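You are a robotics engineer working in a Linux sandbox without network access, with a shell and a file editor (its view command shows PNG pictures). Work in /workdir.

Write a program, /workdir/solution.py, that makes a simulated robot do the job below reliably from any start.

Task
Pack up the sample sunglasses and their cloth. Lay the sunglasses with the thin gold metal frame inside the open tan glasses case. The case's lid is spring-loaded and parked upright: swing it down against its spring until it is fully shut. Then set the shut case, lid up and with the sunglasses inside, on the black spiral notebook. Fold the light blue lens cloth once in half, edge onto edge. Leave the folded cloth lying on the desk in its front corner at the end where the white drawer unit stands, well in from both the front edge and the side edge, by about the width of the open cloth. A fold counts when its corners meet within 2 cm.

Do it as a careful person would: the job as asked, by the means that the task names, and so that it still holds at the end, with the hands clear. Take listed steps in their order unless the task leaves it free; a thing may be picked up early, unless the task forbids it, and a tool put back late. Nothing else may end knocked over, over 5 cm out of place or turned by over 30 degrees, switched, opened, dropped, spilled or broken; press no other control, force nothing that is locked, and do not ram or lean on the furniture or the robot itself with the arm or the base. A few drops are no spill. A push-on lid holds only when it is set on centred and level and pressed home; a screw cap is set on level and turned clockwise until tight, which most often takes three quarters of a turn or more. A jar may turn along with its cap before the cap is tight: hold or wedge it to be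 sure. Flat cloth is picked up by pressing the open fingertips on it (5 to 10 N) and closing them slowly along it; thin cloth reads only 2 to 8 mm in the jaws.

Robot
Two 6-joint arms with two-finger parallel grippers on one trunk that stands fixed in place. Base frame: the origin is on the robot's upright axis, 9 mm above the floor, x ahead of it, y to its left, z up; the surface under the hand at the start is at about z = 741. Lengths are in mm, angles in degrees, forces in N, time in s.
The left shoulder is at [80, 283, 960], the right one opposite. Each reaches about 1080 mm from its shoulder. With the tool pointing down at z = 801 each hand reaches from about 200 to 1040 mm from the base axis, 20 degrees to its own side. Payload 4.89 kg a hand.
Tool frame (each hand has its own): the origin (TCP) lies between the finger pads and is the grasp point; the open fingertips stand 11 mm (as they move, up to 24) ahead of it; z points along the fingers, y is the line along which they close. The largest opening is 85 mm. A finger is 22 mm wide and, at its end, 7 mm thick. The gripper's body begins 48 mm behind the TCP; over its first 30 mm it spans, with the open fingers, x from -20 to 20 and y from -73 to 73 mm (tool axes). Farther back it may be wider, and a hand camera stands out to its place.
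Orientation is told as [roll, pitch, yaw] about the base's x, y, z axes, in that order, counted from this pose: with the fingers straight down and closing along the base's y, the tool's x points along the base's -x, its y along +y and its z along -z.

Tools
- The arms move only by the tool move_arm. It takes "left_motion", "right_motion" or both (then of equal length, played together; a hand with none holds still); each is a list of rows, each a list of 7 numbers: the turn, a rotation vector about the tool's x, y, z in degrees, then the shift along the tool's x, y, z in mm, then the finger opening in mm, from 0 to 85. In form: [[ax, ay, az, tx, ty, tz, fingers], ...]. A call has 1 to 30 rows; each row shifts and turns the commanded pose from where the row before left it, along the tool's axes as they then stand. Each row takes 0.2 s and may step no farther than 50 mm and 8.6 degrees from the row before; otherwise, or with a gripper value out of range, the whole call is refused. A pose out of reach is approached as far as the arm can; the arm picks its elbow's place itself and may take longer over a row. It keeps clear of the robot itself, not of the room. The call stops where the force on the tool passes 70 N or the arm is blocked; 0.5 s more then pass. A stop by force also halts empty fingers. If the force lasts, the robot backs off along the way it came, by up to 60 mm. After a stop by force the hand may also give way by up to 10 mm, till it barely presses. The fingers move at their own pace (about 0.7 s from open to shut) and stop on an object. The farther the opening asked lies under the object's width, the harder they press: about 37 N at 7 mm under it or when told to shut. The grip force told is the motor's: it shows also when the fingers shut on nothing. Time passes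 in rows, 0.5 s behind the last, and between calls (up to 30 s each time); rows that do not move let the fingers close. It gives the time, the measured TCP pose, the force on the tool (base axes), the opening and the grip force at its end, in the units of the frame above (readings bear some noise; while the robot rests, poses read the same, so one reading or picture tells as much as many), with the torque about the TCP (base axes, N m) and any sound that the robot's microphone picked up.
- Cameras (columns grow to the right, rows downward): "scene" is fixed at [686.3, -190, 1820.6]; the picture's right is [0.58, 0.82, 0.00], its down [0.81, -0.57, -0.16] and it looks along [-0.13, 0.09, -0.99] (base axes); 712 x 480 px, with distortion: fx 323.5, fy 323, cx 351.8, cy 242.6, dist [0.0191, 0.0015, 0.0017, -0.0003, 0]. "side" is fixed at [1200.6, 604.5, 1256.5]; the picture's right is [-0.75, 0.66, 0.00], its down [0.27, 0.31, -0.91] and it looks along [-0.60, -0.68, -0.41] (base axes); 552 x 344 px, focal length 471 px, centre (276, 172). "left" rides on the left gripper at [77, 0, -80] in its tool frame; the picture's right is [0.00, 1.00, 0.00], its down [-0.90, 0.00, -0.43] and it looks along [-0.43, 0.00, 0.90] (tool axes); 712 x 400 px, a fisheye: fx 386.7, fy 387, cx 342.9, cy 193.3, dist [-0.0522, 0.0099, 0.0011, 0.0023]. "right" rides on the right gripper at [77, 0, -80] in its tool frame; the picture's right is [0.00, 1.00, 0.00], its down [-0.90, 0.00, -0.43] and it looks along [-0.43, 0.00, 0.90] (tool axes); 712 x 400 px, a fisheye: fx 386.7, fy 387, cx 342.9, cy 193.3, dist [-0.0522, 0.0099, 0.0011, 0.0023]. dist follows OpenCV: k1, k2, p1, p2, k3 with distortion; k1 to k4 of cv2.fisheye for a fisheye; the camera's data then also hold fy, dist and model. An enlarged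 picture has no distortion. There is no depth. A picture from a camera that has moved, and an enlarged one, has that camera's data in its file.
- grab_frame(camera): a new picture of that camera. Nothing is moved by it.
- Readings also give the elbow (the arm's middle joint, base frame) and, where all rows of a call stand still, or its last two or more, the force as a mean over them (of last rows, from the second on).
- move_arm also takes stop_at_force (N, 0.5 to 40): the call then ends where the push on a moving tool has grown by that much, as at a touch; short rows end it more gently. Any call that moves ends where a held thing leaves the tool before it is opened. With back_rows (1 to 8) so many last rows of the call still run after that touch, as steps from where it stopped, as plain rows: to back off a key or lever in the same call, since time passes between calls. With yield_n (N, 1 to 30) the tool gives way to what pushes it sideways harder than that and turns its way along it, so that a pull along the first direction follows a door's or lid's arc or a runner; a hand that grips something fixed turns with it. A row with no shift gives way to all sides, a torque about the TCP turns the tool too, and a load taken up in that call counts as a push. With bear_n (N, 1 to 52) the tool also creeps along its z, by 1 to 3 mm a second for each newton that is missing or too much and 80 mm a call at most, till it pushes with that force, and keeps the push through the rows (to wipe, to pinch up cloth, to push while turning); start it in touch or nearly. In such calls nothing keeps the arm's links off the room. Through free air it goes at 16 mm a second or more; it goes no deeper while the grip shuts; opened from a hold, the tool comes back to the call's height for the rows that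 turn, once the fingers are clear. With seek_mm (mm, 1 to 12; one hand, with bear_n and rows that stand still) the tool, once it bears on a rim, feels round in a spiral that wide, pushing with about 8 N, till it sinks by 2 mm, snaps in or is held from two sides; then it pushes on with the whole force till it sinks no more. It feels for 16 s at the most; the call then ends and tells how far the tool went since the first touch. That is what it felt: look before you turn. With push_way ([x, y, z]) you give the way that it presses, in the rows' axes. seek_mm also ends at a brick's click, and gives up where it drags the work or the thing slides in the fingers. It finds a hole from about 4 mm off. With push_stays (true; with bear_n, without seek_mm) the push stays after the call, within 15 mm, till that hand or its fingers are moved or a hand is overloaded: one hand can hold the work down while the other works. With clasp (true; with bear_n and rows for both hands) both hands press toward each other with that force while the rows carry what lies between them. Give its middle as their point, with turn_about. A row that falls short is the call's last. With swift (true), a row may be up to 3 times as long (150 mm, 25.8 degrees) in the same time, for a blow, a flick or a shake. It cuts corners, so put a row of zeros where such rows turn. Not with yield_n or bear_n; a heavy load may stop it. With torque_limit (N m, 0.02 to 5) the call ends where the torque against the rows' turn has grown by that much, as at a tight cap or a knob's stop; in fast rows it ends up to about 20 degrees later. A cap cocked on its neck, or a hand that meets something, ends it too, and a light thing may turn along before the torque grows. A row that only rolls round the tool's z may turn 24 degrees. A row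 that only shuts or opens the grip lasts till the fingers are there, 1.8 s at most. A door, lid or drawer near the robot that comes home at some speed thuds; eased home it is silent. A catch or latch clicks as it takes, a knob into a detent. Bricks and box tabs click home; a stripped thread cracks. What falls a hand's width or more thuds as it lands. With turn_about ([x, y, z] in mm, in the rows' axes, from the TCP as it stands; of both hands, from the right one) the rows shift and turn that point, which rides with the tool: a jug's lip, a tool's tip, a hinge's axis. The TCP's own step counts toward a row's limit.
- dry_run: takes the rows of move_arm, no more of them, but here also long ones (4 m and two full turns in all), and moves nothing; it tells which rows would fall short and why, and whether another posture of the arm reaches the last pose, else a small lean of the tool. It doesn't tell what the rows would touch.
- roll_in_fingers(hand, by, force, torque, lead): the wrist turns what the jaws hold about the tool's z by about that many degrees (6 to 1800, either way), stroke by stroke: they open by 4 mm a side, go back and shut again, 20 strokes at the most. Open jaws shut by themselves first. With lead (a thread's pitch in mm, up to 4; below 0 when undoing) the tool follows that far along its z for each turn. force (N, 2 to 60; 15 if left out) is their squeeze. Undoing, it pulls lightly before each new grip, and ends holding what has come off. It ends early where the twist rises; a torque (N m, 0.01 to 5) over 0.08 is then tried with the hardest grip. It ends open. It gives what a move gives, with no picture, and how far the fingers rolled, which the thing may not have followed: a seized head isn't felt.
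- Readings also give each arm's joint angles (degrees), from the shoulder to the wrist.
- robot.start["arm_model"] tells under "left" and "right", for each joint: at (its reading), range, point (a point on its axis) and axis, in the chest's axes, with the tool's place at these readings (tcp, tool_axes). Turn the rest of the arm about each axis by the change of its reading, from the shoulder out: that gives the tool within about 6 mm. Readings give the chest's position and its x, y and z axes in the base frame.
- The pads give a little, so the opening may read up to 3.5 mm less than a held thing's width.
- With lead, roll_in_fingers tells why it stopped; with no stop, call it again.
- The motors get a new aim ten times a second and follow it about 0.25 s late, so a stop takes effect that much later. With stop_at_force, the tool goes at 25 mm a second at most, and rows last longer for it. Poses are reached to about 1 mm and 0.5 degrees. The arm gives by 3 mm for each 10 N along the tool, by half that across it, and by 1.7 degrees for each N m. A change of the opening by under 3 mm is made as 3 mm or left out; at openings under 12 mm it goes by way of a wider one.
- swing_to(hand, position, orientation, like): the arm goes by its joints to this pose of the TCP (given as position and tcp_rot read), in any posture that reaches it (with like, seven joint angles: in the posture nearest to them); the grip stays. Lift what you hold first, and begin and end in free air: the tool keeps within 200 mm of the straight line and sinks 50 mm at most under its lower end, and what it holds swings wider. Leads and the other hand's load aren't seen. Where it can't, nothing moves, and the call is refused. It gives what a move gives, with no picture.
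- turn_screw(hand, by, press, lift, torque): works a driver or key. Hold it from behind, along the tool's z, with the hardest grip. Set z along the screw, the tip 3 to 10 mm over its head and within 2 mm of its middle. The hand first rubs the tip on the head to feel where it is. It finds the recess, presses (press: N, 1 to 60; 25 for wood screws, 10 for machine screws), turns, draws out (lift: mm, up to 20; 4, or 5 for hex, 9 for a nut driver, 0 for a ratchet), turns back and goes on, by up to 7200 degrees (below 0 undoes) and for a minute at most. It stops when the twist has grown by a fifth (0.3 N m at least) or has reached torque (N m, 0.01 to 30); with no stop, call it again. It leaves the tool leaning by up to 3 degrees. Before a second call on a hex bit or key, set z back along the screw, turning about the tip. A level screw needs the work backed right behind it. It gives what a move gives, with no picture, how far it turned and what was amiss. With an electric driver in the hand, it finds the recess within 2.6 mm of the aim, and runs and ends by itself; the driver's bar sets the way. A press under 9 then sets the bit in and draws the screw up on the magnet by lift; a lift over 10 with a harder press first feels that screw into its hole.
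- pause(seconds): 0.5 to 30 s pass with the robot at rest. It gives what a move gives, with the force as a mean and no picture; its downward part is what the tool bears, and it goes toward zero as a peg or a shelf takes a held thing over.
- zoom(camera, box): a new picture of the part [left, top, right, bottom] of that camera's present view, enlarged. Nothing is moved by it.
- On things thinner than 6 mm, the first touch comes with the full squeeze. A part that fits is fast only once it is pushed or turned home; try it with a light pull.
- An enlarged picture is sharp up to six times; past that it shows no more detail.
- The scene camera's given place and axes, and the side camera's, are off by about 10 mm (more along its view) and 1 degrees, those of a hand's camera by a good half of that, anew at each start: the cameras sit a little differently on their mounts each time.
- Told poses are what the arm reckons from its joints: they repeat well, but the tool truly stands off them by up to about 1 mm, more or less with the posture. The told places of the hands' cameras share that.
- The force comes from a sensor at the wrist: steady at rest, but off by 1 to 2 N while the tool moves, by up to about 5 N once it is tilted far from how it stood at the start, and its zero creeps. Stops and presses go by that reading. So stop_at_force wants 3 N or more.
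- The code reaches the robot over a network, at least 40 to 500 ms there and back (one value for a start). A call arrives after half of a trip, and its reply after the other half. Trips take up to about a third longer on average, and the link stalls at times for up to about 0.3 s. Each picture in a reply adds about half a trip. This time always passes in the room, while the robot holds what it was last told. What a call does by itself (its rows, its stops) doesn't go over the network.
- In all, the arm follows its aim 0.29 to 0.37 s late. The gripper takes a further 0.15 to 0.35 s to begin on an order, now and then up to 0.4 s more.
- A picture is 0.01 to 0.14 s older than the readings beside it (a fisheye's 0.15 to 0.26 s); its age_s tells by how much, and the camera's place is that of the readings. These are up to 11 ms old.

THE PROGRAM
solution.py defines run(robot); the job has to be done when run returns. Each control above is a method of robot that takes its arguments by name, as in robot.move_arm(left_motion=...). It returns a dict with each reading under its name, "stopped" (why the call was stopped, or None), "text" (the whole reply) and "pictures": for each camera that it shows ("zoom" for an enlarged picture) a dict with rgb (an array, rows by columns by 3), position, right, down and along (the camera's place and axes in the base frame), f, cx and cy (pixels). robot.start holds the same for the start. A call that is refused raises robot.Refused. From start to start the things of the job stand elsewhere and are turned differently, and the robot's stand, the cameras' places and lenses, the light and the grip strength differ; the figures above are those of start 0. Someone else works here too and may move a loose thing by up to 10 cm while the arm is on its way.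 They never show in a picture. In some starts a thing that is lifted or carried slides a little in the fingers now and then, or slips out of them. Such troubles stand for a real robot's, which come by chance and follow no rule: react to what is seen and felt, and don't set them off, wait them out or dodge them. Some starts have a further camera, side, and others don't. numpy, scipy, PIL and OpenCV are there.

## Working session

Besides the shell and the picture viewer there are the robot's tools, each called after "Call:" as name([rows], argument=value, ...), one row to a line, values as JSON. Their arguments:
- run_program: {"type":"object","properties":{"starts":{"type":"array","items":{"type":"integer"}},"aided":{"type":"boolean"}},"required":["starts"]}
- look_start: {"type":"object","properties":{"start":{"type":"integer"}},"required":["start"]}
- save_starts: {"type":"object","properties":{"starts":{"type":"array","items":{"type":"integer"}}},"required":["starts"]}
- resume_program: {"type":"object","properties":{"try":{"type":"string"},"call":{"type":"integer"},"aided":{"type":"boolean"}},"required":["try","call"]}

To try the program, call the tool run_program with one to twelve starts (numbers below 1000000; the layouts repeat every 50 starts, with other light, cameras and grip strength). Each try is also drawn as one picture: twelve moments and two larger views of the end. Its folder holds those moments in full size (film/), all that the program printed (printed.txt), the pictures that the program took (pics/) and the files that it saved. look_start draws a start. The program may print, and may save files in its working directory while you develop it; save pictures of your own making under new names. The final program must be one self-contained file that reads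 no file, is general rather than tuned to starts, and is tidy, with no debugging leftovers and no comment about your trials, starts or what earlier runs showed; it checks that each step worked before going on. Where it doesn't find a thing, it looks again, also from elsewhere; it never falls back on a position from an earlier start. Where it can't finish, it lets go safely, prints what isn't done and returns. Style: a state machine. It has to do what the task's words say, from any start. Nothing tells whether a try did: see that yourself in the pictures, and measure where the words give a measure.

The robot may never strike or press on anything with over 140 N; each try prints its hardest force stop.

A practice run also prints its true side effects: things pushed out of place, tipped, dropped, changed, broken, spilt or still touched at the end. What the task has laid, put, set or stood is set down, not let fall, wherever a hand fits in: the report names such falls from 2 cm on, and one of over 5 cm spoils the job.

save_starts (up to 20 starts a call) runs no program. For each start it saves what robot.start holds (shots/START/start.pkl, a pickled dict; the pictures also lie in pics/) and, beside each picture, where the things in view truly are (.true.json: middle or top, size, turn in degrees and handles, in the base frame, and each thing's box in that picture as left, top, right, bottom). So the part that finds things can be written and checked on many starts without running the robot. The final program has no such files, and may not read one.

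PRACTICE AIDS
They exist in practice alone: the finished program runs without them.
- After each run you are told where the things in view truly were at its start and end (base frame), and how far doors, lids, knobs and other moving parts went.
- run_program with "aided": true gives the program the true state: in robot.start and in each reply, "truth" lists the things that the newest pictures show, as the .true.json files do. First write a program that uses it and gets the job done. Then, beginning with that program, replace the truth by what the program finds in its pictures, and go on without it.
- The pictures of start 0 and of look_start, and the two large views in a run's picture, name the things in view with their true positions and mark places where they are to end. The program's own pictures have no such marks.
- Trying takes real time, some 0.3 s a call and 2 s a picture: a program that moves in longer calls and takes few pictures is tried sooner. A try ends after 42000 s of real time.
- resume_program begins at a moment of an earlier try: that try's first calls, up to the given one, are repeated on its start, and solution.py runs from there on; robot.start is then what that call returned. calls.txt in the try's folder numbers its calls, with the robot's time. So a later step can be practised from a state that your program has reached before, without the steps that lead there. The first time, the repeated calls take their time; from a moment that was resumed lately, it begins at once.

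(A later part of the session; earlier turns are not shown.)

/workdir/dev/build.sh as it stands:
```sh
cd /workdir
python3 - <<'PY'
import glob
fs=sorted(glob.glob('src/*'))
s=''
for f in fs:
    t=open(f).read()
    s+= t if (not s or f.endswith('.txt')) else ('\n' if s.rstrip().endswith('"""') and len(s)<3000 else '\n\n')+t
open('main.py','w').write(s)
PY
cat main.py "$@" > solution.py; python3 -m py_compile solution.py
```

View /workdir/runs/054_start611/film.png

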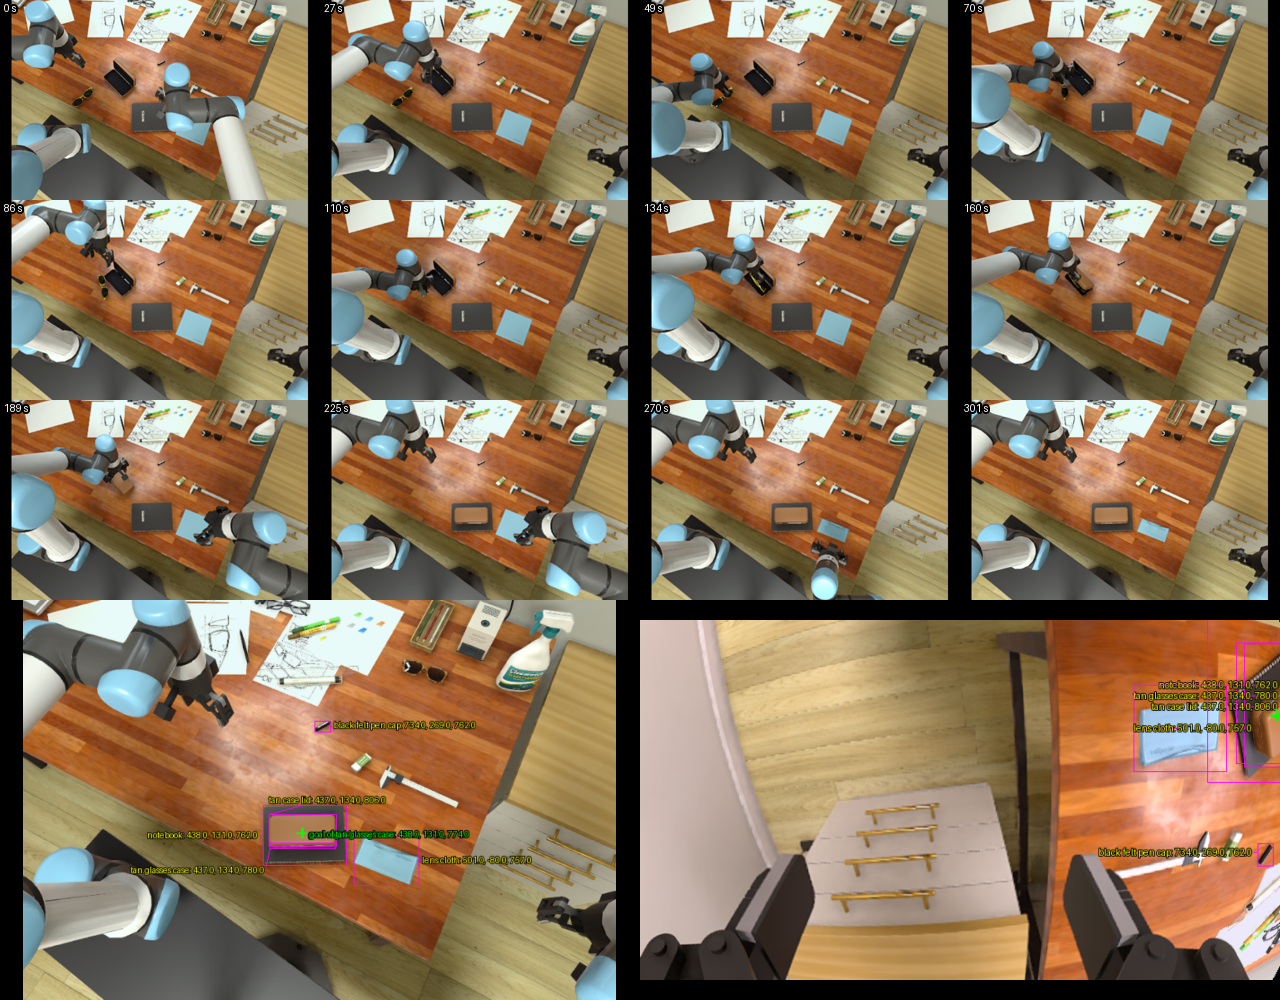

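```bash
cd /workdir && sed -n 20,120p runs/054_start611/log.txt | cut -c1-210; cat dev/moved.py
```

```text
   find notebook [439.3 132.5 755.9] 125.1 score 0.98 
STATE check_open_case desk 755.9 None 
  36.1 l [545.3, 394.4, 976.6] [-0.1, 16.9, -0.1] F [-0.8, 0.9, 0.6] open 85.2 0.1  
   pic 7
   find open case [495.2 394.3 755.9] -102.6 score 1.00 
STATE take_glasses desk 755.9 100 
  39.2 l [370.5, 490.6, 976.4] [-0.1, 16.9, -0.1] F [-0.5, 0.4, -0.2] open 85.2 0.0  
   pic 8
   find gold sunglasses [320.7 491.9 755.9] -9.9 score 1.00 
   dry left hand would fall short: row 2, 3 (row 2: the arm would meet the robot's body; short by 15.0 mm and 0.0 degrees; no clear posture reaches the last 
   dry left hand would fall short: row 2, 3 (row 2: the arm would meet the robot's body; short by 15.0 mm and 0.0 degrees; no clear posture reaches the last 
  43.4 l [349.4, 486.9, 908.6] [0.1, 0.1, -10.0] F [0.1, 0.3, 0.6] open 54.5 0.1  
   pic 9
   find gold sunglasses [320.5 491.9 755.9] -9.5 score 0.98 
  48.9 l [348.6, 487.2, 823.0] [0.1, 0.1, -9.5] F [-0.1, 0.0, 0.7] open 54.5 0.1 {'stop_at_force': 6} 
   pic 10
   find gold sunglasses [321.  493.  755.9] -9.1 score 0.90 
  50.7 l [350.4, 488.4, 823.1] [-0.3, -0.2, -8.9] F [-0.5, -0.3, 1.2] open 54.5 0.2  
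  57.0 l [350.4, 488.3, 776.0] [0.0, 0.1, -8.9] F [0.1, 0.1, 1.4] open 54.5 0.2 {'stop_at_force': 3} stopped in row 27 (left hand): the force on the tool changed by as muc
   cal (array([-1. , -2.6, -5.5, -0.3, -0.4, -0.4]), np.float64(756.8064693843888), 193) true z None
   cal (array([-7.4,  2.3,  5.2,  0. , -0.2, -0.2]), np.float64(756.8072328633802), 211) true z None
  59.9 l [348.8, 489.0, 783.4] [0.1, 0.1, -9.4] F [-0.4, -0.6, 0.4] open 54.5 0.1  
  63.3 l [348.9, 489.0, 783.4] [0.1, 0.1, -9.4] F [-0.5, -0.5, 0.7] open 34.4 17.6  
  65.5 l [348.8, 488.7, 819.6] [0.1, 0.1, -9.4] F [-0.1, 0.2, -0.5] open 33.5 15.4  
STATE lay_glasses desk 756.8 100 Hold(yaw=np.float64(-9.943773351996924), roll=0, pitch=0, lens=1, away=-1)
  69.5 l [473.3, 438.3, 821.6] [-8.3, -0.1, 63.0] F [-0.3, -0.2, 0.6] open 32.0 0.0  stopped in row 14 (left hand): the held thing left the tool; the comma
STATE free_left_hand desk 756.8 100 
  73.5 l [473.2, 438.3, 821.4] [-8.3, 0.0, 62.9] F [-0.4, 0.0, 0.1] open 42.0 0.1  
  75.8 l [469.2, 440.8, 856.3] [-8.3, 0.0, 62.9] F [-0.5, -0.7, 0.4] open 42.4 0.1  
  77.4 l [462.1, 444.1, 905.4] [-8.4, 0.0, 62.9] F [-0.3, -0.2, -0.2] open 42.0 0.0  
STATE check_open_case desk 756.8 100 
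  80.8 l [546.0, 393.4, 977.1] [0.0, 17.2, 0.2] F [-0.6, 1.3, 0.2] open 85.2 0.0  
   pic 11
   find open case [495.5 394.3 756.8] -102.7 score 1.00 
   frame ('[435.2 447.6 756.8] 53.7 score 0.00 ', array([141.8,  41.7]), array([108., 110.])) None
STATE take_glasses desk 756.8 100 
  83.1 l [515.2, 412.1, 977.7] [0.3, 16.8, -0.2] F [0.2, 0.7, 0.0] open 85.2 0.1  
   pic 12
   find gold sunglasses [432.2 443.2 756.8] 52.9 score 0.86 
  85.5 l [482.0, 443.2, 977.5] [0.0, 17.2, 0.2] F [-0.3, 1.0, 0.4] open 85.2 0.0  
   pic 13
   find gold sunglasses [434.6 442.1 756.8] 49.2 score 0.80 
  90.3 l [416.3, 419.6, 909.5] [-0.3, 0.1, 49.1] F [0.1, 0.5, 0.2] open 54.5 0.0  
   pic 14
   find gold sunglasses [433.7 444.8 756.8] 52.4 score 0.83 
  95.8 l [415.5, 422.4, 823.8] [0.1, 0.0, 52.6] F [-0.8, -0.6, 0.4] open 54.5 0.0 {'stop_at_force': 6} 
   pic 15
   find gold sunglasses [435.6 444.8 756.8] 55.9 score 0.56 
  97.6 l [419.0, 420.8, 823.8] [0.1, 0.0, 55.6] F [-0.6, -0.7, 0.0] open 54.5 0.1  
  103.7 l [419.7, 421.0, 775.8] [0.1, 0.0, 56.1] F [-0.6, 0.4, 1.7] open 54.5 0.3 {'stop_at_force': 3} stopped in row 26 (left hand): the force on the tool changed by as muc
  105.2 l [419.0, 420.3, 783.3] [0.1, 0.0, 56.1] F [-0.3, -0.3, 0.1] open 54.5 0.0  
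  108.2 l [419.0, 420.3, 783.5] [0.1, 0.0, 56.1] F [-0.2, -0.4, 0.3] open 37.6 18.8  
  110.4 l [418.6, 420.2, 819.4] [0.1, 0.0, 56.1] F [0.0, -0.3, -0.5] open 37.6 19.5  
STATE lay_glasses desk 756.8 100 Hold(yaw=np.float64(49.23043062933064), roll=0, pitch=0, lens=-1, away=-1)
  113.4 l [481.2, 367.0, 822.6] [-10.1, -0.1, 77.2] F [-0.6, 0.1, 0.2] open 37.6 19.3  
   pic 16
   fit 54 moved [-1.3 -0.3] -0.1 score 0.94
  115.0 l [481.7, 368.6, 817.5] [-10.1, -0.1, 77.2] F [-0.8, -0.5, 0.7] open 37.6 19.4  
  119.5 l [487.2, 367.1, 787.9] [-10.1, -0.1, 77.7] F [-0.5, -0.4, 2.0] open 37.2 19.3 {'stop_at_force': 3} stopped in row 18 (left hand): the force on the tool changed by as muc
STATE free_left_hand desk 756.8 100 
  121.7 l [487.0, 367.1, 787.9] [-10.1, -0.1, 77.7] F [-1.2, -0.4, 1.1] open 47.2 0.1  
  124.0 l [480.8, 368.1, 822.0] [-10.1, -0.1, 77.7] F [-0.4, -0.9, 0.0] open 47.2 0.0  
  125.6 l [472.1, 370.8, 871.3] [-10.1, -0.1, 77.7] F [-0.9, -0.8, 0.0] open 47.2 0.1  
STATE check_open_case desk 756.8 100 
  127.0 l [472.2, 370.9, 906.8] [-10.0, 0.1, 77.7] F [-0.4, -0.2, 0.0] open 47.2 0.1  
  130.8 l [546.5, 395.1, 977.6] [-0.1, 17.1, 0.0] F [-0.6, 0.5, -0.2] open 85.2 0.2  
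   pic 17
   find open case [493.3 394.3 756.8] -103.1 score 0.98 
   frame ('[504.2 395.9 756.8] 72.8 score 0.00 ', array([144.5,  42.1]), array([76.3, 33.1])) None
STATE centre_glasses desk 756.8 100 
  133.8 l [503.7, 396.8, 836.9] [0.0, 0.0, -13.2] F [-0.6, -0.1, 0.5] open 60.0 0.0  
  139.0 l [504.4, 396.3, 800.9] [0.1, 0.1, -13.2] F [-0.7, 0.1, 1.7] open 60.0 0.2 {'stop_at_force': 3} stopped in row 22 (left hand): the force on the tool changed by as muc
  141.6 l [493.2, 394.7, 800.8] [0.3, 0.0, -9.1] F [0.5, 0.5, 2.3] open 60.4 0.4 {'bear_n': 2} 
STATE check_open_case desk 756.8 100 
  143.6 l [493.1, 394.7, 906.7] [0.3, 0.0, -9.1] F [-0.1, -0.1, -0.1] open 60.0 0.0  
  145.6 l [543.7, 395.0, 977.3] [-0.2, 17.0, -0.3] F [-0.7, 1.0, -0.5] open 85.2 0.0  
   pic 18
   find open case [493.9 394.5 756.8] -103.2 score 0.90 
   frame ('[492.7 393.3 756.8] 72.6 score 0.00 ', array([144.4,  40.9]), array([72.3, 21.1])) None
STATE shut_lid desk 756.8 100 
  148.4 l [556.4, 379.6, 905.4] [0.1, 0.0, -12.9] F [-0.7, -0.3, 0.6] open 40.4 0.1  
   pic 19
   fit 120 moved [ 0.1 -1.4] 0.3 score 0.97
  150.4 l [555.7, 380.6, 888.9] [0.1, 0.0, -12.9] F [-0.8, -0.2, 0.3] open 40.4 0.0  
  153.0 l [555.7, 380.6, 876.9] [0.0, 0.0, -12.9] F [-1.1, 0.0, 1.5] open 40.4 0.1 {'stop_at_force': 3} stopped in row 9 (left hand): the force on the tool changed by as much
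  159.6 l [486.2, 395.8, 868.3] [0.0, 0.0, -12.9] F [0.3, 0.1, 0.4] open 40.4 0.1 {'bear_n': 5} 
  165.1 l [469.5, 400.0, 820.1] [0.0, 0.0, -12.9] F [0.0, 0.1, 1.6] open 40.4 0.1 {'stop_at_force': 8} stopped in row 23 (left hand): the force on the tool changed by as muc
      SOUND ['click'] True
STATE press_lid_home desk 756.8 100 
  166.6 l [469.1, 400.0, 827.7] [0.1, 0.0, -12.9] F [-0.4, -0.3, -0.1] open 40.4 0.1  
  168.7 l [469.2, 400.1, 820.3] [0.0, 0.0, -12.9] F [-0.2, -0.1, 1.2] open 40.4 0.0 {'stop_at_force': 3} stopped in row 6 (left hand): the force on the tool changed by as much
STATE check_shut_case desk 756.8 100 
  170.6 l [469.0, 400.1, 906.3] [-0.2, 0.1, -12.4] F [-0.8, -0.2, -0.1] open 40.4 0.0  
  173.4 l [488.7, 132.8, 977.8] [0.0, 17.0, 0.0] F [-0.4, 0.9, -0.1] open 85.2 0.1  
   pic 20
   find shut case None
   find notebook [439.6 132.1 756.8] 125.1 score 0.98 
  176.9 l [544.2, 394.9, 977.2] [0.0, 17.0, 0.0] F [-1.0, 0.4, -0.3] open 85.2 0.2  
   pic 21
   find shut case [507.5 390.2 756.8] 77.4 score 0.96 
   find shut case [505.4 385.  769.8] 75.2 score 0.78 

_seen = Counter(); _rng = [None]
def _shift(s, what):
    if _rng[0] is None: _rng[0] = np.random.default_rng(int(abs(_job[0].left.mount[0]) * 1e4))
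    r = _rng[0]; d = heading(r.uniform(0, 360)) * r.choice([20, 40, 60, 80, 100]); a = r.uniform(-15, 15)
    _log('   CORRUPT', what, d, round(a))
    return s._replace(centre=s.centre + d, yaw=s.yaw + a)
_ch = Job.choose_hold
def _ch2(self):
    _seen['ch'] += 1
    if _seen['ch'] == 1: self.glasses = _shift(self.glasses, 'glasses')
    return _ch(self)
Job.choose_hold = _ch2
def _redirect(job, state):
    if state is None: return None
    n = state.__name__; _seen[n] += 1; k = _seen[n]
    if (n, k) in (('take_glasses', 2), ('shut_lid', 1), ('take_case', 1)): job.case = _shift(job.case, 'case')
    if (n, k) == ('take_case', 2): job.notebook = _shift(job.notebook, 'notebook')
    if (n, k) == ('pinch_cloth', 1): job.cloth = _shift(job.cloth, 'cloth')
    return state
```

```bash
cd /workdir && bash dev/build.sh dev/hooks.py dev/moved.py && tail -3 solution.py
```

```text
    if (n, k) == ('take_case', 2): job.notebook = _shift(job.notebook, 'notebook')
    if (n, k) == ('pinch_cloth', 1): job.cloth = _shift(job.cloth, 'cloth')
    return state
```

Call:
run_program(starts=[707,713,720,725,729,704])

```text
start 707: the program ran to its end; ended at 249 s after 138 calls; force stops 0; side effects: none; picture: runs/055_start707/film.png
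truly, at the start (base frame, mm): gold sunglasses middle [453.0, 368.0, 762.0], turned -151.0 degrees; tan case top [559.0, 194.0, 748.0], turned -137.0 degrees; tan case lid middle [600.0, 149.0, 804.0], turned to 100.0 degrees (shut 0.0, open 100.0); tan glasses case middle [559.0, 194.0, 756.0], turned -137.0 degrees; notebook middle [409.0, -27.0, 752.0], turned 6.0 degrees; lens cloth middle [491.0, -234.0, 746.0], its own corners [[414.0, -161.0, 746.0], [419.0, -311.0, 746.0], [569.0, -306.0, 746.0], [564.0, -156.0, 746.0]], 100% lying open; desk right corner top [491.0, -239.0, 745.0], turned -92.0 degrees; gold sunglasses inner arm middle [470.0, 365.0, 753.0], turned to -0.0 degrees (shut 0.0, open 86.0); gold sunglasses outer arm middle [449.0, 351.0, 748.0], turned to 1.2 degrees (shut 0.0, open 86.0); eraser middle [698.0, -72.0, 752.0], turned -22.0 degrees; caliper slide middle [690.0, -178.0, 749.0], slid to 0.0 (shut 0.0, open 150.0); black felt pen cap middle [760.0, 74.0, 752.0], turned -122.0 degrees; caliper middle [685.0, -245.0, 748.0], turned -92.0 degrees; ruler roller middle [883.0, 173.0, 754.0], turned to 0.1 degrees (shut 0.0, open 360.0); rolling ruler middle [902.0, 183.0, 756.0], turned -63.0 degrees
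truly, at the end (base frame, mm): gold sunglasses middle [415.0, -36.0, 777.0], turned -82.0 degrees; tan case top [412.0, -38.0, 761.0], turned -85.0 degrees; tan case lid middle [412.0, -38.0, 795.0], turned to -0.0 degrees (shut 0.0, open 100.0); tan glasses case middle [412.0, -38.0, 769.0], turned -85.0 degrees; notebook middle [409.0, -27.0, 752.0], turned 6.0 degrees; lens cloth middle [487.0, -234.0, 748.0], its own corners [[520.0, -160.0, 746.0], [528.0, -302.0, 746.0], [526.0, -308.0, 746.0], [520.0, -158.0, 746.0]], 52% lying open; desk right corner top [491.0, -239.0, 745.0], turned -92.0 degrees; caliper middle [685.0, -245.0, 748.0], turned -92.0 degrees; caliper slide middle [690.0, -178.0, 749.0], slid to 0.0 (shut 0.0, open 150.0)
truly, parts that move: tan case lid turns from 0 (shut) to 100 (open) degrees: 100 at the start, -0 to 100 on the way, -0 at the end; gold sunglasses inner arm turns from 0 (shut) to 86 (open) degrees: -0 at the start, -0 to 0.4 on the way, -0 at the end; gold sunglasses outer arm turns from 0 (shut) to 86 (open) degrees: 1.2 at the start, 1.2 to 2.1 on the way, 1.3 at the end; caliper slide slides from 0 (shut) to 150 (open) mm: 0 at the start, 0 to 0 on the way, 0 at the end; ruler roller turns from 0 (shut) to 360 (open) degrees: 0.1 at the start, 0.1 to 0.1 on the way, 0.1 at the end

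start 713: the program ran to its end; ended at 257 s after 142 calls; force stops 0; side effects: none; picture: runs/055_start713/film.png
truly, at the start (base frame, mm): gold sunglasses middle [385.0, 271.0, 760.0], turned -159.0 degrees; tan case top [564.0, 285.0, 746.0], turned -128.0 degrees; tan case lid middle [612.0, 247.0, 802.0], turned to 100.0 degrees (shut 0.0, open 100.0); tan glasses case middle [564.0, 285.0, 755.0], turned -128.0 degrees; notebook middle [509.0, 15.0, 750.0], turned -97.0 degrees; lens cloth middle [495.0, -217.0, 744.0], its own corners [[420.0, -142.0, 744.0], [421.0, -292.0, 744.0], [571.0, -291.0, 744.0], [570.0, -141.0, 744.0]], 100% lying open; desk right corner top [495.0, -222.0, 744.0], turned -94.0 degrees; eraser middle [705.0, -59.0, 750.0], turned -24.0 degrees; caliper slide middle [695.0, -165.0, 747.0], slid to 0.0 (shut 0.0, open 150.0); caliper middle [689.0, -233.0, 746.0], turned -94.0 degrees; gold sunglasses inner arm middle [401.0, 265.0, 751.0], turned to -0.0 degrees (shut 0.0, open 86.0); black felt pen cap middle [770.0, 85.0, 750.0], turned -124.0 degrees; gold sunglasses outer arm middle [378.0, 254.0, 746.0], turned to 1.2 degrees (shut 0.0, open 86.0); ruler roller middle [896.0, 182.0, 753.0], turned to 0.1 degrees (shut 0.0, open 360.0); rolling ruler middle [914.0, 191.0, 754.0], turned -64.0 degrees
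truly, at the end (base frame, mm): gold sunglasses middle [507.0, 6.0, 775.0], turned 175.0 degrees; tan case top [507.0, 9.0, 759.0], turned 172.0 degrees; tan case lid middle [507.0, 9.0, 794.0], turned to -0.0 degrees (shut 0.0, open 100.0); tan glasses case middle [507.0, 9.0, 768.0], turned 172.0 degrees; notebook middle [509.0, 15.0, 750.0], turned -97.0 degrees; lens cloth middle [491.0, -217.0, 746.0], its own corners [[527.0, -145.0, 744.0], [529.0, -287.0, 744.0], [529.0, -291.0, 744.0], [527.0, -141.0, 744.0]], 52% lying open; desk right corner top [495.0, -222.0, 744.0], turned -94.0 degrees; caliper middle [689.0, -233.0, 746.0], turned -94.0 degrees; caliper slide middle [695.0, -165.0, 747.0], slid to 0.0 (shut 0.0, open 150.0)
truly, parts that move: tan case lid turns from 0 (shut) to 100 (open) degrees: 100 at the start, -0 to 100 on the way, -0 at the end; caliper slide slides from 0 (shut) to 150 (open) mm: 0 at the start, 0 to 0 on the way, 0 at the end; gold sunglasses inner arm turns from 0 (shut) to 86 (open) degrees: -0 at the start, -0 to 0.3 on the way, -0 at the end; gold sunglasses outer arm turns from 0 (shut) to 86 (open) degrees: 1.2 at the start, 1.2 to 2 on the way, 1.3 at the end; ruler roller turns from 0 (shut) to 360 (open) degrees: 0.1 at the start, 0.1 to 0.1 on the way, 0.1 at the end

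start 720: the program ran to its end; ended at 102 s after 56 calls; force stops 0; side effects: none; picture: runs/055_start720/film.png
truly, at the start (base frame, mm): gold sunglasses middle [548.0, 243.0, 765.0], turned 2.0 degrees; tan case top [475.0, 400.0, 751.0], turned -158.0 degrees; tan case lid middle [498.0, 344.0, 807.0], turned to 100.0 degrees (shut 0.0, open 100.0); tan glasses case middle [475.0, 400.0, 759.0], turned -158.0 degrees; notebook middle [481.0, 58.0, 755.0], turned 135.0 degrees; lens cloth middle [492.0, -190.0, 749.0], its own corners [[415.0, -117.0, 749.0], [419.0, -267.0, 749.0], [569.0, -264.0, 749.0], [565.0, -114.0, 749.0]], 100% lying open; desk right corner top [492.0, -195.0, 748.0], turned -93.0 degrees; gold sunglasses inner arm middle [534.0, 254.0, 756.0], turned to -0.0 degrees (shut 0.0, open 86.0); gold sunglasses outer arm middle [559.0, 257.0, 751.0], turned to 1.2 degrees (shut 0.0, open 86.0); caliper slide middle [692.0, -136.0, 752.0], slid to 0.0 (shut 0.0, open 150.0); eraser middle [700.0, -30.0, 755.0], turned -23.0 degrees; caliper middle [686.0, -204.0, 751.0], turned -93.0 degrees; black felt pen cap middle [763.0, 115.0, 755.0], turned -123.0 degrees
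truly, at the end (base frame, mm): gold sunglasses middle [485.0, 180.0, 766.0], turned 7.0 degrees; tan case top [382.0, 461.0, 751.0], turned -144.0 degrees; tan case lid middle [418.0, 412.0, 807.0], turned to 100.0 degrees (shut 0.0, open 100.0); tan glasses case middle [382.0, 461.0, 759.0], turned -144.0 degrees; notebook middle [481.0, 58.0, 755.0], turned 135.0 degrees; lens cloth middle [492.0, -190.0, 749.0], its own corners [[415.0, -117.0, 749.0], [419.0, -267.0, 749.0], [569.0, -264.0, 749.0], [565.0, -114.0, 749.0]], 100% lying open; desk right corner top [492.0, -195.0, 748.0], turned -93.0 degrees; gold sunglasses outer arm middle [496.0, 194.0, 752.0], turned to 1.3 degrees (shut 0.0, open 86.0); gold sunglasses inner arm middle [472.0, 189.0, 756.0], turned to -0.0 degrees (shut 0.0, open 86.0); black felt pen cap middle [763.0, 115.0, 755.0], turned -123.0 degrees; eraser middle [700.0, -30.0, 755.0], turned -23.0 degrees; ruler roller middle [888.0, 213.0, 757.0], turned to 0.1 degrees (shut 0.0, open 360.0); caliper slide middle [692.0, -136.0, 752.0], slid to 0.0 (shut 0.0, open 150.0); rolling ruler middle [906.0, 222.0, 759.0], turned -63.0 degrees; caliper middle [686.0, -204.0, 751.0], turned -93.0 degrees
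truly, parts that move: tan case lid turns from 0 (shut) to 100 (open) degrees: 100 at the start, 99.2 to 100 on the way, 100 at the end; gold sunglasses inner arm turns from 0 (shut) to 86 (open) degrees: -0 at the start, -0 to -0 on the way, -0 at the end; gold sunglasses outer arm turns from 0 (shut) to 86 (open) degrees: 1.2 at the start, 1.2 to 1.9 on the way, 1.3 at the end; caliper slide slides from 0 (shut) to 150 (open) mm: 0 at the start, 0 to 0 on the way, 0 at the end; ruler roller turns from 0 (shut) to 360 (open) degrees: 0.1 at the start, 0.1 to 0.1 on the way, 0.1 at the end
Stopped because no picture shows the open case. Not done: lay the sunglasses in the case; shut the lid; set the case on the notebook; fold the cloth and leave it in the desk's corner.

start 725: the program ran to its end; ended at 157 s after 101 calls; force stops 0; side effects: gold sunglasses on the floor; gold sunglasses was dropped, not set down; picture: runs/055_start725/film.png
truly, at the start (base frame, mm): gold sunglasses middle [492.0, 150.0, 775.0], turned -179.0 degrees; tan case top [357.0, 286.0, 761.0], turned -162.0 degrees; tan case lid middle [376.0, 228.0, 817.0], turned to 100.0 degrees (shut 0.0, open 100.0); tan glasses case middle [357.0, 286.0, 770.0], turned -162.0 degrees; notebook middle [398.0, 28.0, 765.0], turned -93.0 degrees; lens cloth middle [463.0, -158.0, 759.0], its own corners [[385.0, -86.0, 759.0], [392.0, -236.0, 759.0], [541.0, -229.0, 759.0], [534.0, -79.0, 759.0]], 100% lying open; desk right corner top [463.0, -163.0, 759.0], turned -91.0 degrees; caliper slide middle [661.0, -99.0, 762.0], slid to 0.0 (shut 0.0, open 150.0); caliper middle [657.0, -166.0, 761.0], turned -91.0 degrees; eraser middle [667.0, 8.0, 765.0], turned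 -21.0 degrees; gold sunglasses inner arm middle [505.0, 139.0, 766.0], turned to -0.0 degrees (shut 0.0, open 86.0); gold sunglasses outer arm middle [480.0, 136.0, 761.0], turned to 1.2 degrees (shut 0.0, open 86.0); black felt pen cap middle [726.0, 154.0, 765.0], turned -122.0 degrees
truly, at the end (base frame, mm): gold sunglasses middle [-11.0, 349.0, 13.0], turned -146.0 degrees; tan case top [280.0, 303.0, 761.0], turned -119.0 degrees; tan case lid middle [333.0, 274.0, 817.0], turned to 100.0 degrees (shut 0.0, open 100.0); tan glasses case middle [280.0, 303.0, 770.0], turned -119.0 degrees; notebook middle [398.0, 28.0, 765.0], turned -93.0 degrees; lens cloth middle [463.0, -158.0, 759.0], its own corners [[385.0, -86.0, 759.0], [392.0, -236.0, 759.0], [541.0, -229.0, 759.0], [534.0, -79.0, 759.0]], 100% lying open; desk right corner top [463.0, -163.0, 759.0], turned -91.0 degrees; sunglasses sketch middle [868.0, 599.0, 759.0], its own corners [[695.0, 635.0, 759.0], [790.0, 441.0, 759.0], [1041.0, 564.0, 759.0], [947.0, 758.0, 759.0]], 100% lying open; black felt pen middle [879.0, 497.0, 764.0], turned -50.0 degrees; caliper middle [657.0, -166.0, 761.0], turned -91.0 degrees
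truly, parts that move: tan case lid turns from 0 (shut) to 100 (open) degrees: 100 at the start, 100 to 100 on the way, 100 at the end; caliper slide slides from 0 (shut) to 150 (open) mm: 0 at the start, 0 to 0 on the way, 0 at the end; gold sunglasses inner arm turns from 0 (shut) to 86 (open) degrees: -0 at the start, -0 to 5.1 on the way, 5.1 at the end; gold sunglasses outer arm turns from 0 (shut) to 86 (open) degrees: 1.2 at the start, 1.2 to 11.5 on the way, 11.5 at the end; ruler roller turns from 0 (shut) to 360 (open) degrees: 0.1 at the start, 0.1 to 0.1 on the way, 0.1 at the end
Stopped because no picture shows the gold sunglasses. Not done: lay the sunglasses in the case; shut the lid; set the case on the notebook; fold the cloth and leave it in the desk's corner.

start 729: the program ran to its end; ended at 293 s after 147 calls; force stops 0; side effects: none; picture: runs/055_start729/film.png
truly, at the start (base frame, mm): gold sunglasses middle [297.0, 285.0, 762.0], turned 97.0 degrees; tan case top [483.0, 315.0, 749.0], turned -125.0 degrees; tan case lid middle [533.0, 280.0, 805.0], turned to 100.0 degrees (shut 0.0, open 100.0); tan glasses case middle [483.0, 315.0, 757.0], turned -125.0 degrees; notebook middle [434.0, 114.0, 753.0], turned 102.0 degrees; lens cloth middle [490.0, -114.0, 747.0], its own corners [[404.0, -51.0, 747.0], [427.0, -200.0, 747.0], [575.0, -176.0, 747.0], [552.0, -28.0, 747.0]], 100% lying open; desk right corner top [490.0, -119.0, 746.0], turned -85.0 degrees; caliper slide middle [680.0, -34.0, 749.0], slid to 0.0 (shut 0.0, open 150.0); caliper middle [683.0, -101.0, 749.0], turned -85.0 degrees; eraser middle [674.0, 73.0, 753.0], turned -15.0 degrees; black felt pen cap middle [717.0, 225.0, 753.0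], turned -115.0 degrees; gold sunglasses outer arm middle [282.0, 295.0, 749.0], turned to 1.2 degrees (shut 0.0, open 86.0); gold sunglasses inner arm middle [287.0, 271.0, 754.0], turned to -0.0 degrees (shut 0.0, open 86.0)
truly, at the end (base frame, mm): gold sunglasses middle [431.0, 110.0, 778.0], turned 10.0 degrees; tan case top [428.0, 107.0, 762.0], turned -168.0 degrees; tan case lid middle [428.0, 107.0, 796.0], turned to -0.0 degrees (shut 0.0, open 100.0); tan glasses case middle [428.0, 107.0, 770.0], turned -168.0 degrees; notebook middle [434.0, 114.0, 753.0], turned 102.0 degrees; lens cloth middle [479.0, -115.0, 748.0], its own corners [[504.0, -38.0, 747.0], [526.0, -179.0, 747.0], [526.0, -184.0, 747.0], [504.0, -35.0, 747.0]], 53% lying open; desk right corner top [490.0, -119.0, 746.0], turned -85.0 degrees; gold sunglasses outer arm middle [441.0, 126.0, 764.0], turned to 1.2 degrees (shut 0.0, open 86.0); gold sunglasses inner arm middle [417.0, 119.0, 769.0], turned to -0.0 degrees (shut 0.0, open 86.0); black felt pen cap middle [717.0, 225.0, 753.0], turned -115.0 degrees
truly, parts that move: tan case lid turns from 0 (shut) to 100 (open) degrees: 100 at the start, -0 to 100 on the way, -0 at the end; caliper slide slides from 0 (shut) to 150 (open) mm: 0 at the start, 0 to 0 on the way, 0 at the end; gold sunglasses outer arm turns from 0 (shut) to 86 (open) degrees: 1.2 at the start, 0.8 to 1.7 on the way, 1.2 at the end; gold sunglasses inner arm turns from 0 (shut) to 86 (open) degrees: -0 at the start, -0 to -0 on the way, -0 at the end; ruler roller turns from 0 (shut) to 360 (open) degrees: 0.1 at the start, 0.1 to 0.1 on the way, 0.1 at the end

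start 704: the program ran to its end; ended at 95 s after 54 calls; force stops 0; side effects: tan case tipped; picture: runs/055_start704/film.png
truly, at the start (base frame, mm): gold sunglasses middle [406.0, 319.0, 759.0], turned -48.0 degrees; tan case top [580.0, 247.0, 746.0], turned -145.0 degrees; tan case lid middle [615.0, 196.0, 802.0], turned to 100.0 degrees (shut 0.0, open 100.0); tan glasses case middle [580.0, 247.0, 754.0], turned -145.0 degrees; notebook middle [468.0, 22.0, 750.0], turned 168.0 degrees; lens cloth middle [474.0, -221.0, 744.0], its own corners [[403.0, -143.0, 744.0], [396.0, -293.0, 744.0], [546.0, -299.0, 744.0], [552.0, -150.0, 744.0]], 100% lying open; desk right corner top [474.0, -226.0, 743.0], turned -97.0 degrees; caliper slide middle [677.0, -180.0, 746.0], slid to 0.0 (shut 0.0, open 150.0); eraser middle [692.0, -75.0, 750.0], turned -27.0 degrees; caliper middle [667.0, -247.0, 746.0], turned -97.0 degrees; gold sunglasses outer arm middle [424.0, 319.0, 746.0], turned to 1.2 degrees (shut 0.0, open 86.0); gold sunglasses inner arm middle [405.0, 336.0, 751.0], turned to -0.0 degrees (shut 0.0, open 86.0); black felt pen cap middle [764.0, 66.0, 750.0], turned -127.0 degrees; black felt pen middle [948.0, 393.0, 749.0], turned -55.0 degrees; ruler roller middle [895.0, 156.0, 752.0], turned to 0.1 degrees (shut 0.0, open 360.0); rolling ruler middle [914.0, 164.0, 754.0], turned -67.0 degrees
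truly, at the end (base frame, mm): gold sunglasses middle [777.0, 57.0, 762.0], turned 28.0 degrees; tan case top [588.0, 230.0, 771.0], turned -142.0 degrees; tan case lid middle [640.0, 165.0, 771.0], turned to 100.0 degrees (shut 0.0, open 100.0); tan glasses case middle [592.0, 226.0, 778.0], turned -142.0 degrees; notebook middle [468.0, 22.0, 750.0], turned 168.0 degrees; lens cloth middle [474.0, -221.0, 744.0], its own corners [[403.0, -143.0, 744.0], [396.0, -293.0, 744.0], [546.0, -299.0, 744.0], [552.0, -150.0, 744.0]], 100% lying open; desk right corner top [474.0, -226.0, 743.0], turned -97.0 degrees; gold sunglasses inner arm middle [760.0, 63.0, 759.0], turned to -0.0 degrees (shut 0.0, open 86.0); gold sunglasses outer arm middle [780.0, 78.0, 755.0], turned to 1.3 degrees (shut 0.0, open 86.0); black felt pen cap middle [762.0, 73.0, 749.0], turned -128.0 degrees; eraser middle [692.0, -75.0, 750.0], turned -27.0 degrees; ruler roller middle [895.0, 156.0, 752.0], turned to 0.1 degrees (shut 0.0, open 360.0); rolling ruler middle [914.0, 164.0, 754.0], turned -67.0 degrees; caliper slide middle [677.0, -180.0, 746.0], slid to 0.0 (shut 0.0, open 150.0); sports frame study sheet middle [973.0, 200.0, 744.0], its own corners [[842.0, 318.0, 744.0], [825.0, 103.0, 744.0], [1103.0, 81.0, 743.0], [1120.0, 296.0, 744.0]], 100% lying open; caliper middle [667.0, -247.0, 746.0], turned -97.0 degrees
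truly, parts that move: tan case lid turns from 0 (shut) to 100 (open) degrees: 100 at the start, 100 to 100 on the way, 100 at the end; caliper slide slides from 0 (shut) to 150 (open) mm: 0 at the start, 0 to 0 on the way, 0 at the end; gold sunglasses outer arm turns from 0 (shut) to 86 (open) degrees: 1.2 at the start, 1.2 to 1.7 on the way, 1.3 at the end; gold sunglasses inner arm turns from 0 (shut) to 86 (open) degrees: -0 at the start, -0 to -0 on the way, -0 at the end; ruler roller turns from 0 (shut) to 360 (open) degrees: 0.1 at the start, 0.1 to 0.1 on the way, 0.1 at the end
Stopped because no picture shows the open case. Not done: lay the sunglasses in the case; shut the lid; set the case on the notebook; fold the cloth and leave it in the desk's corner.
```

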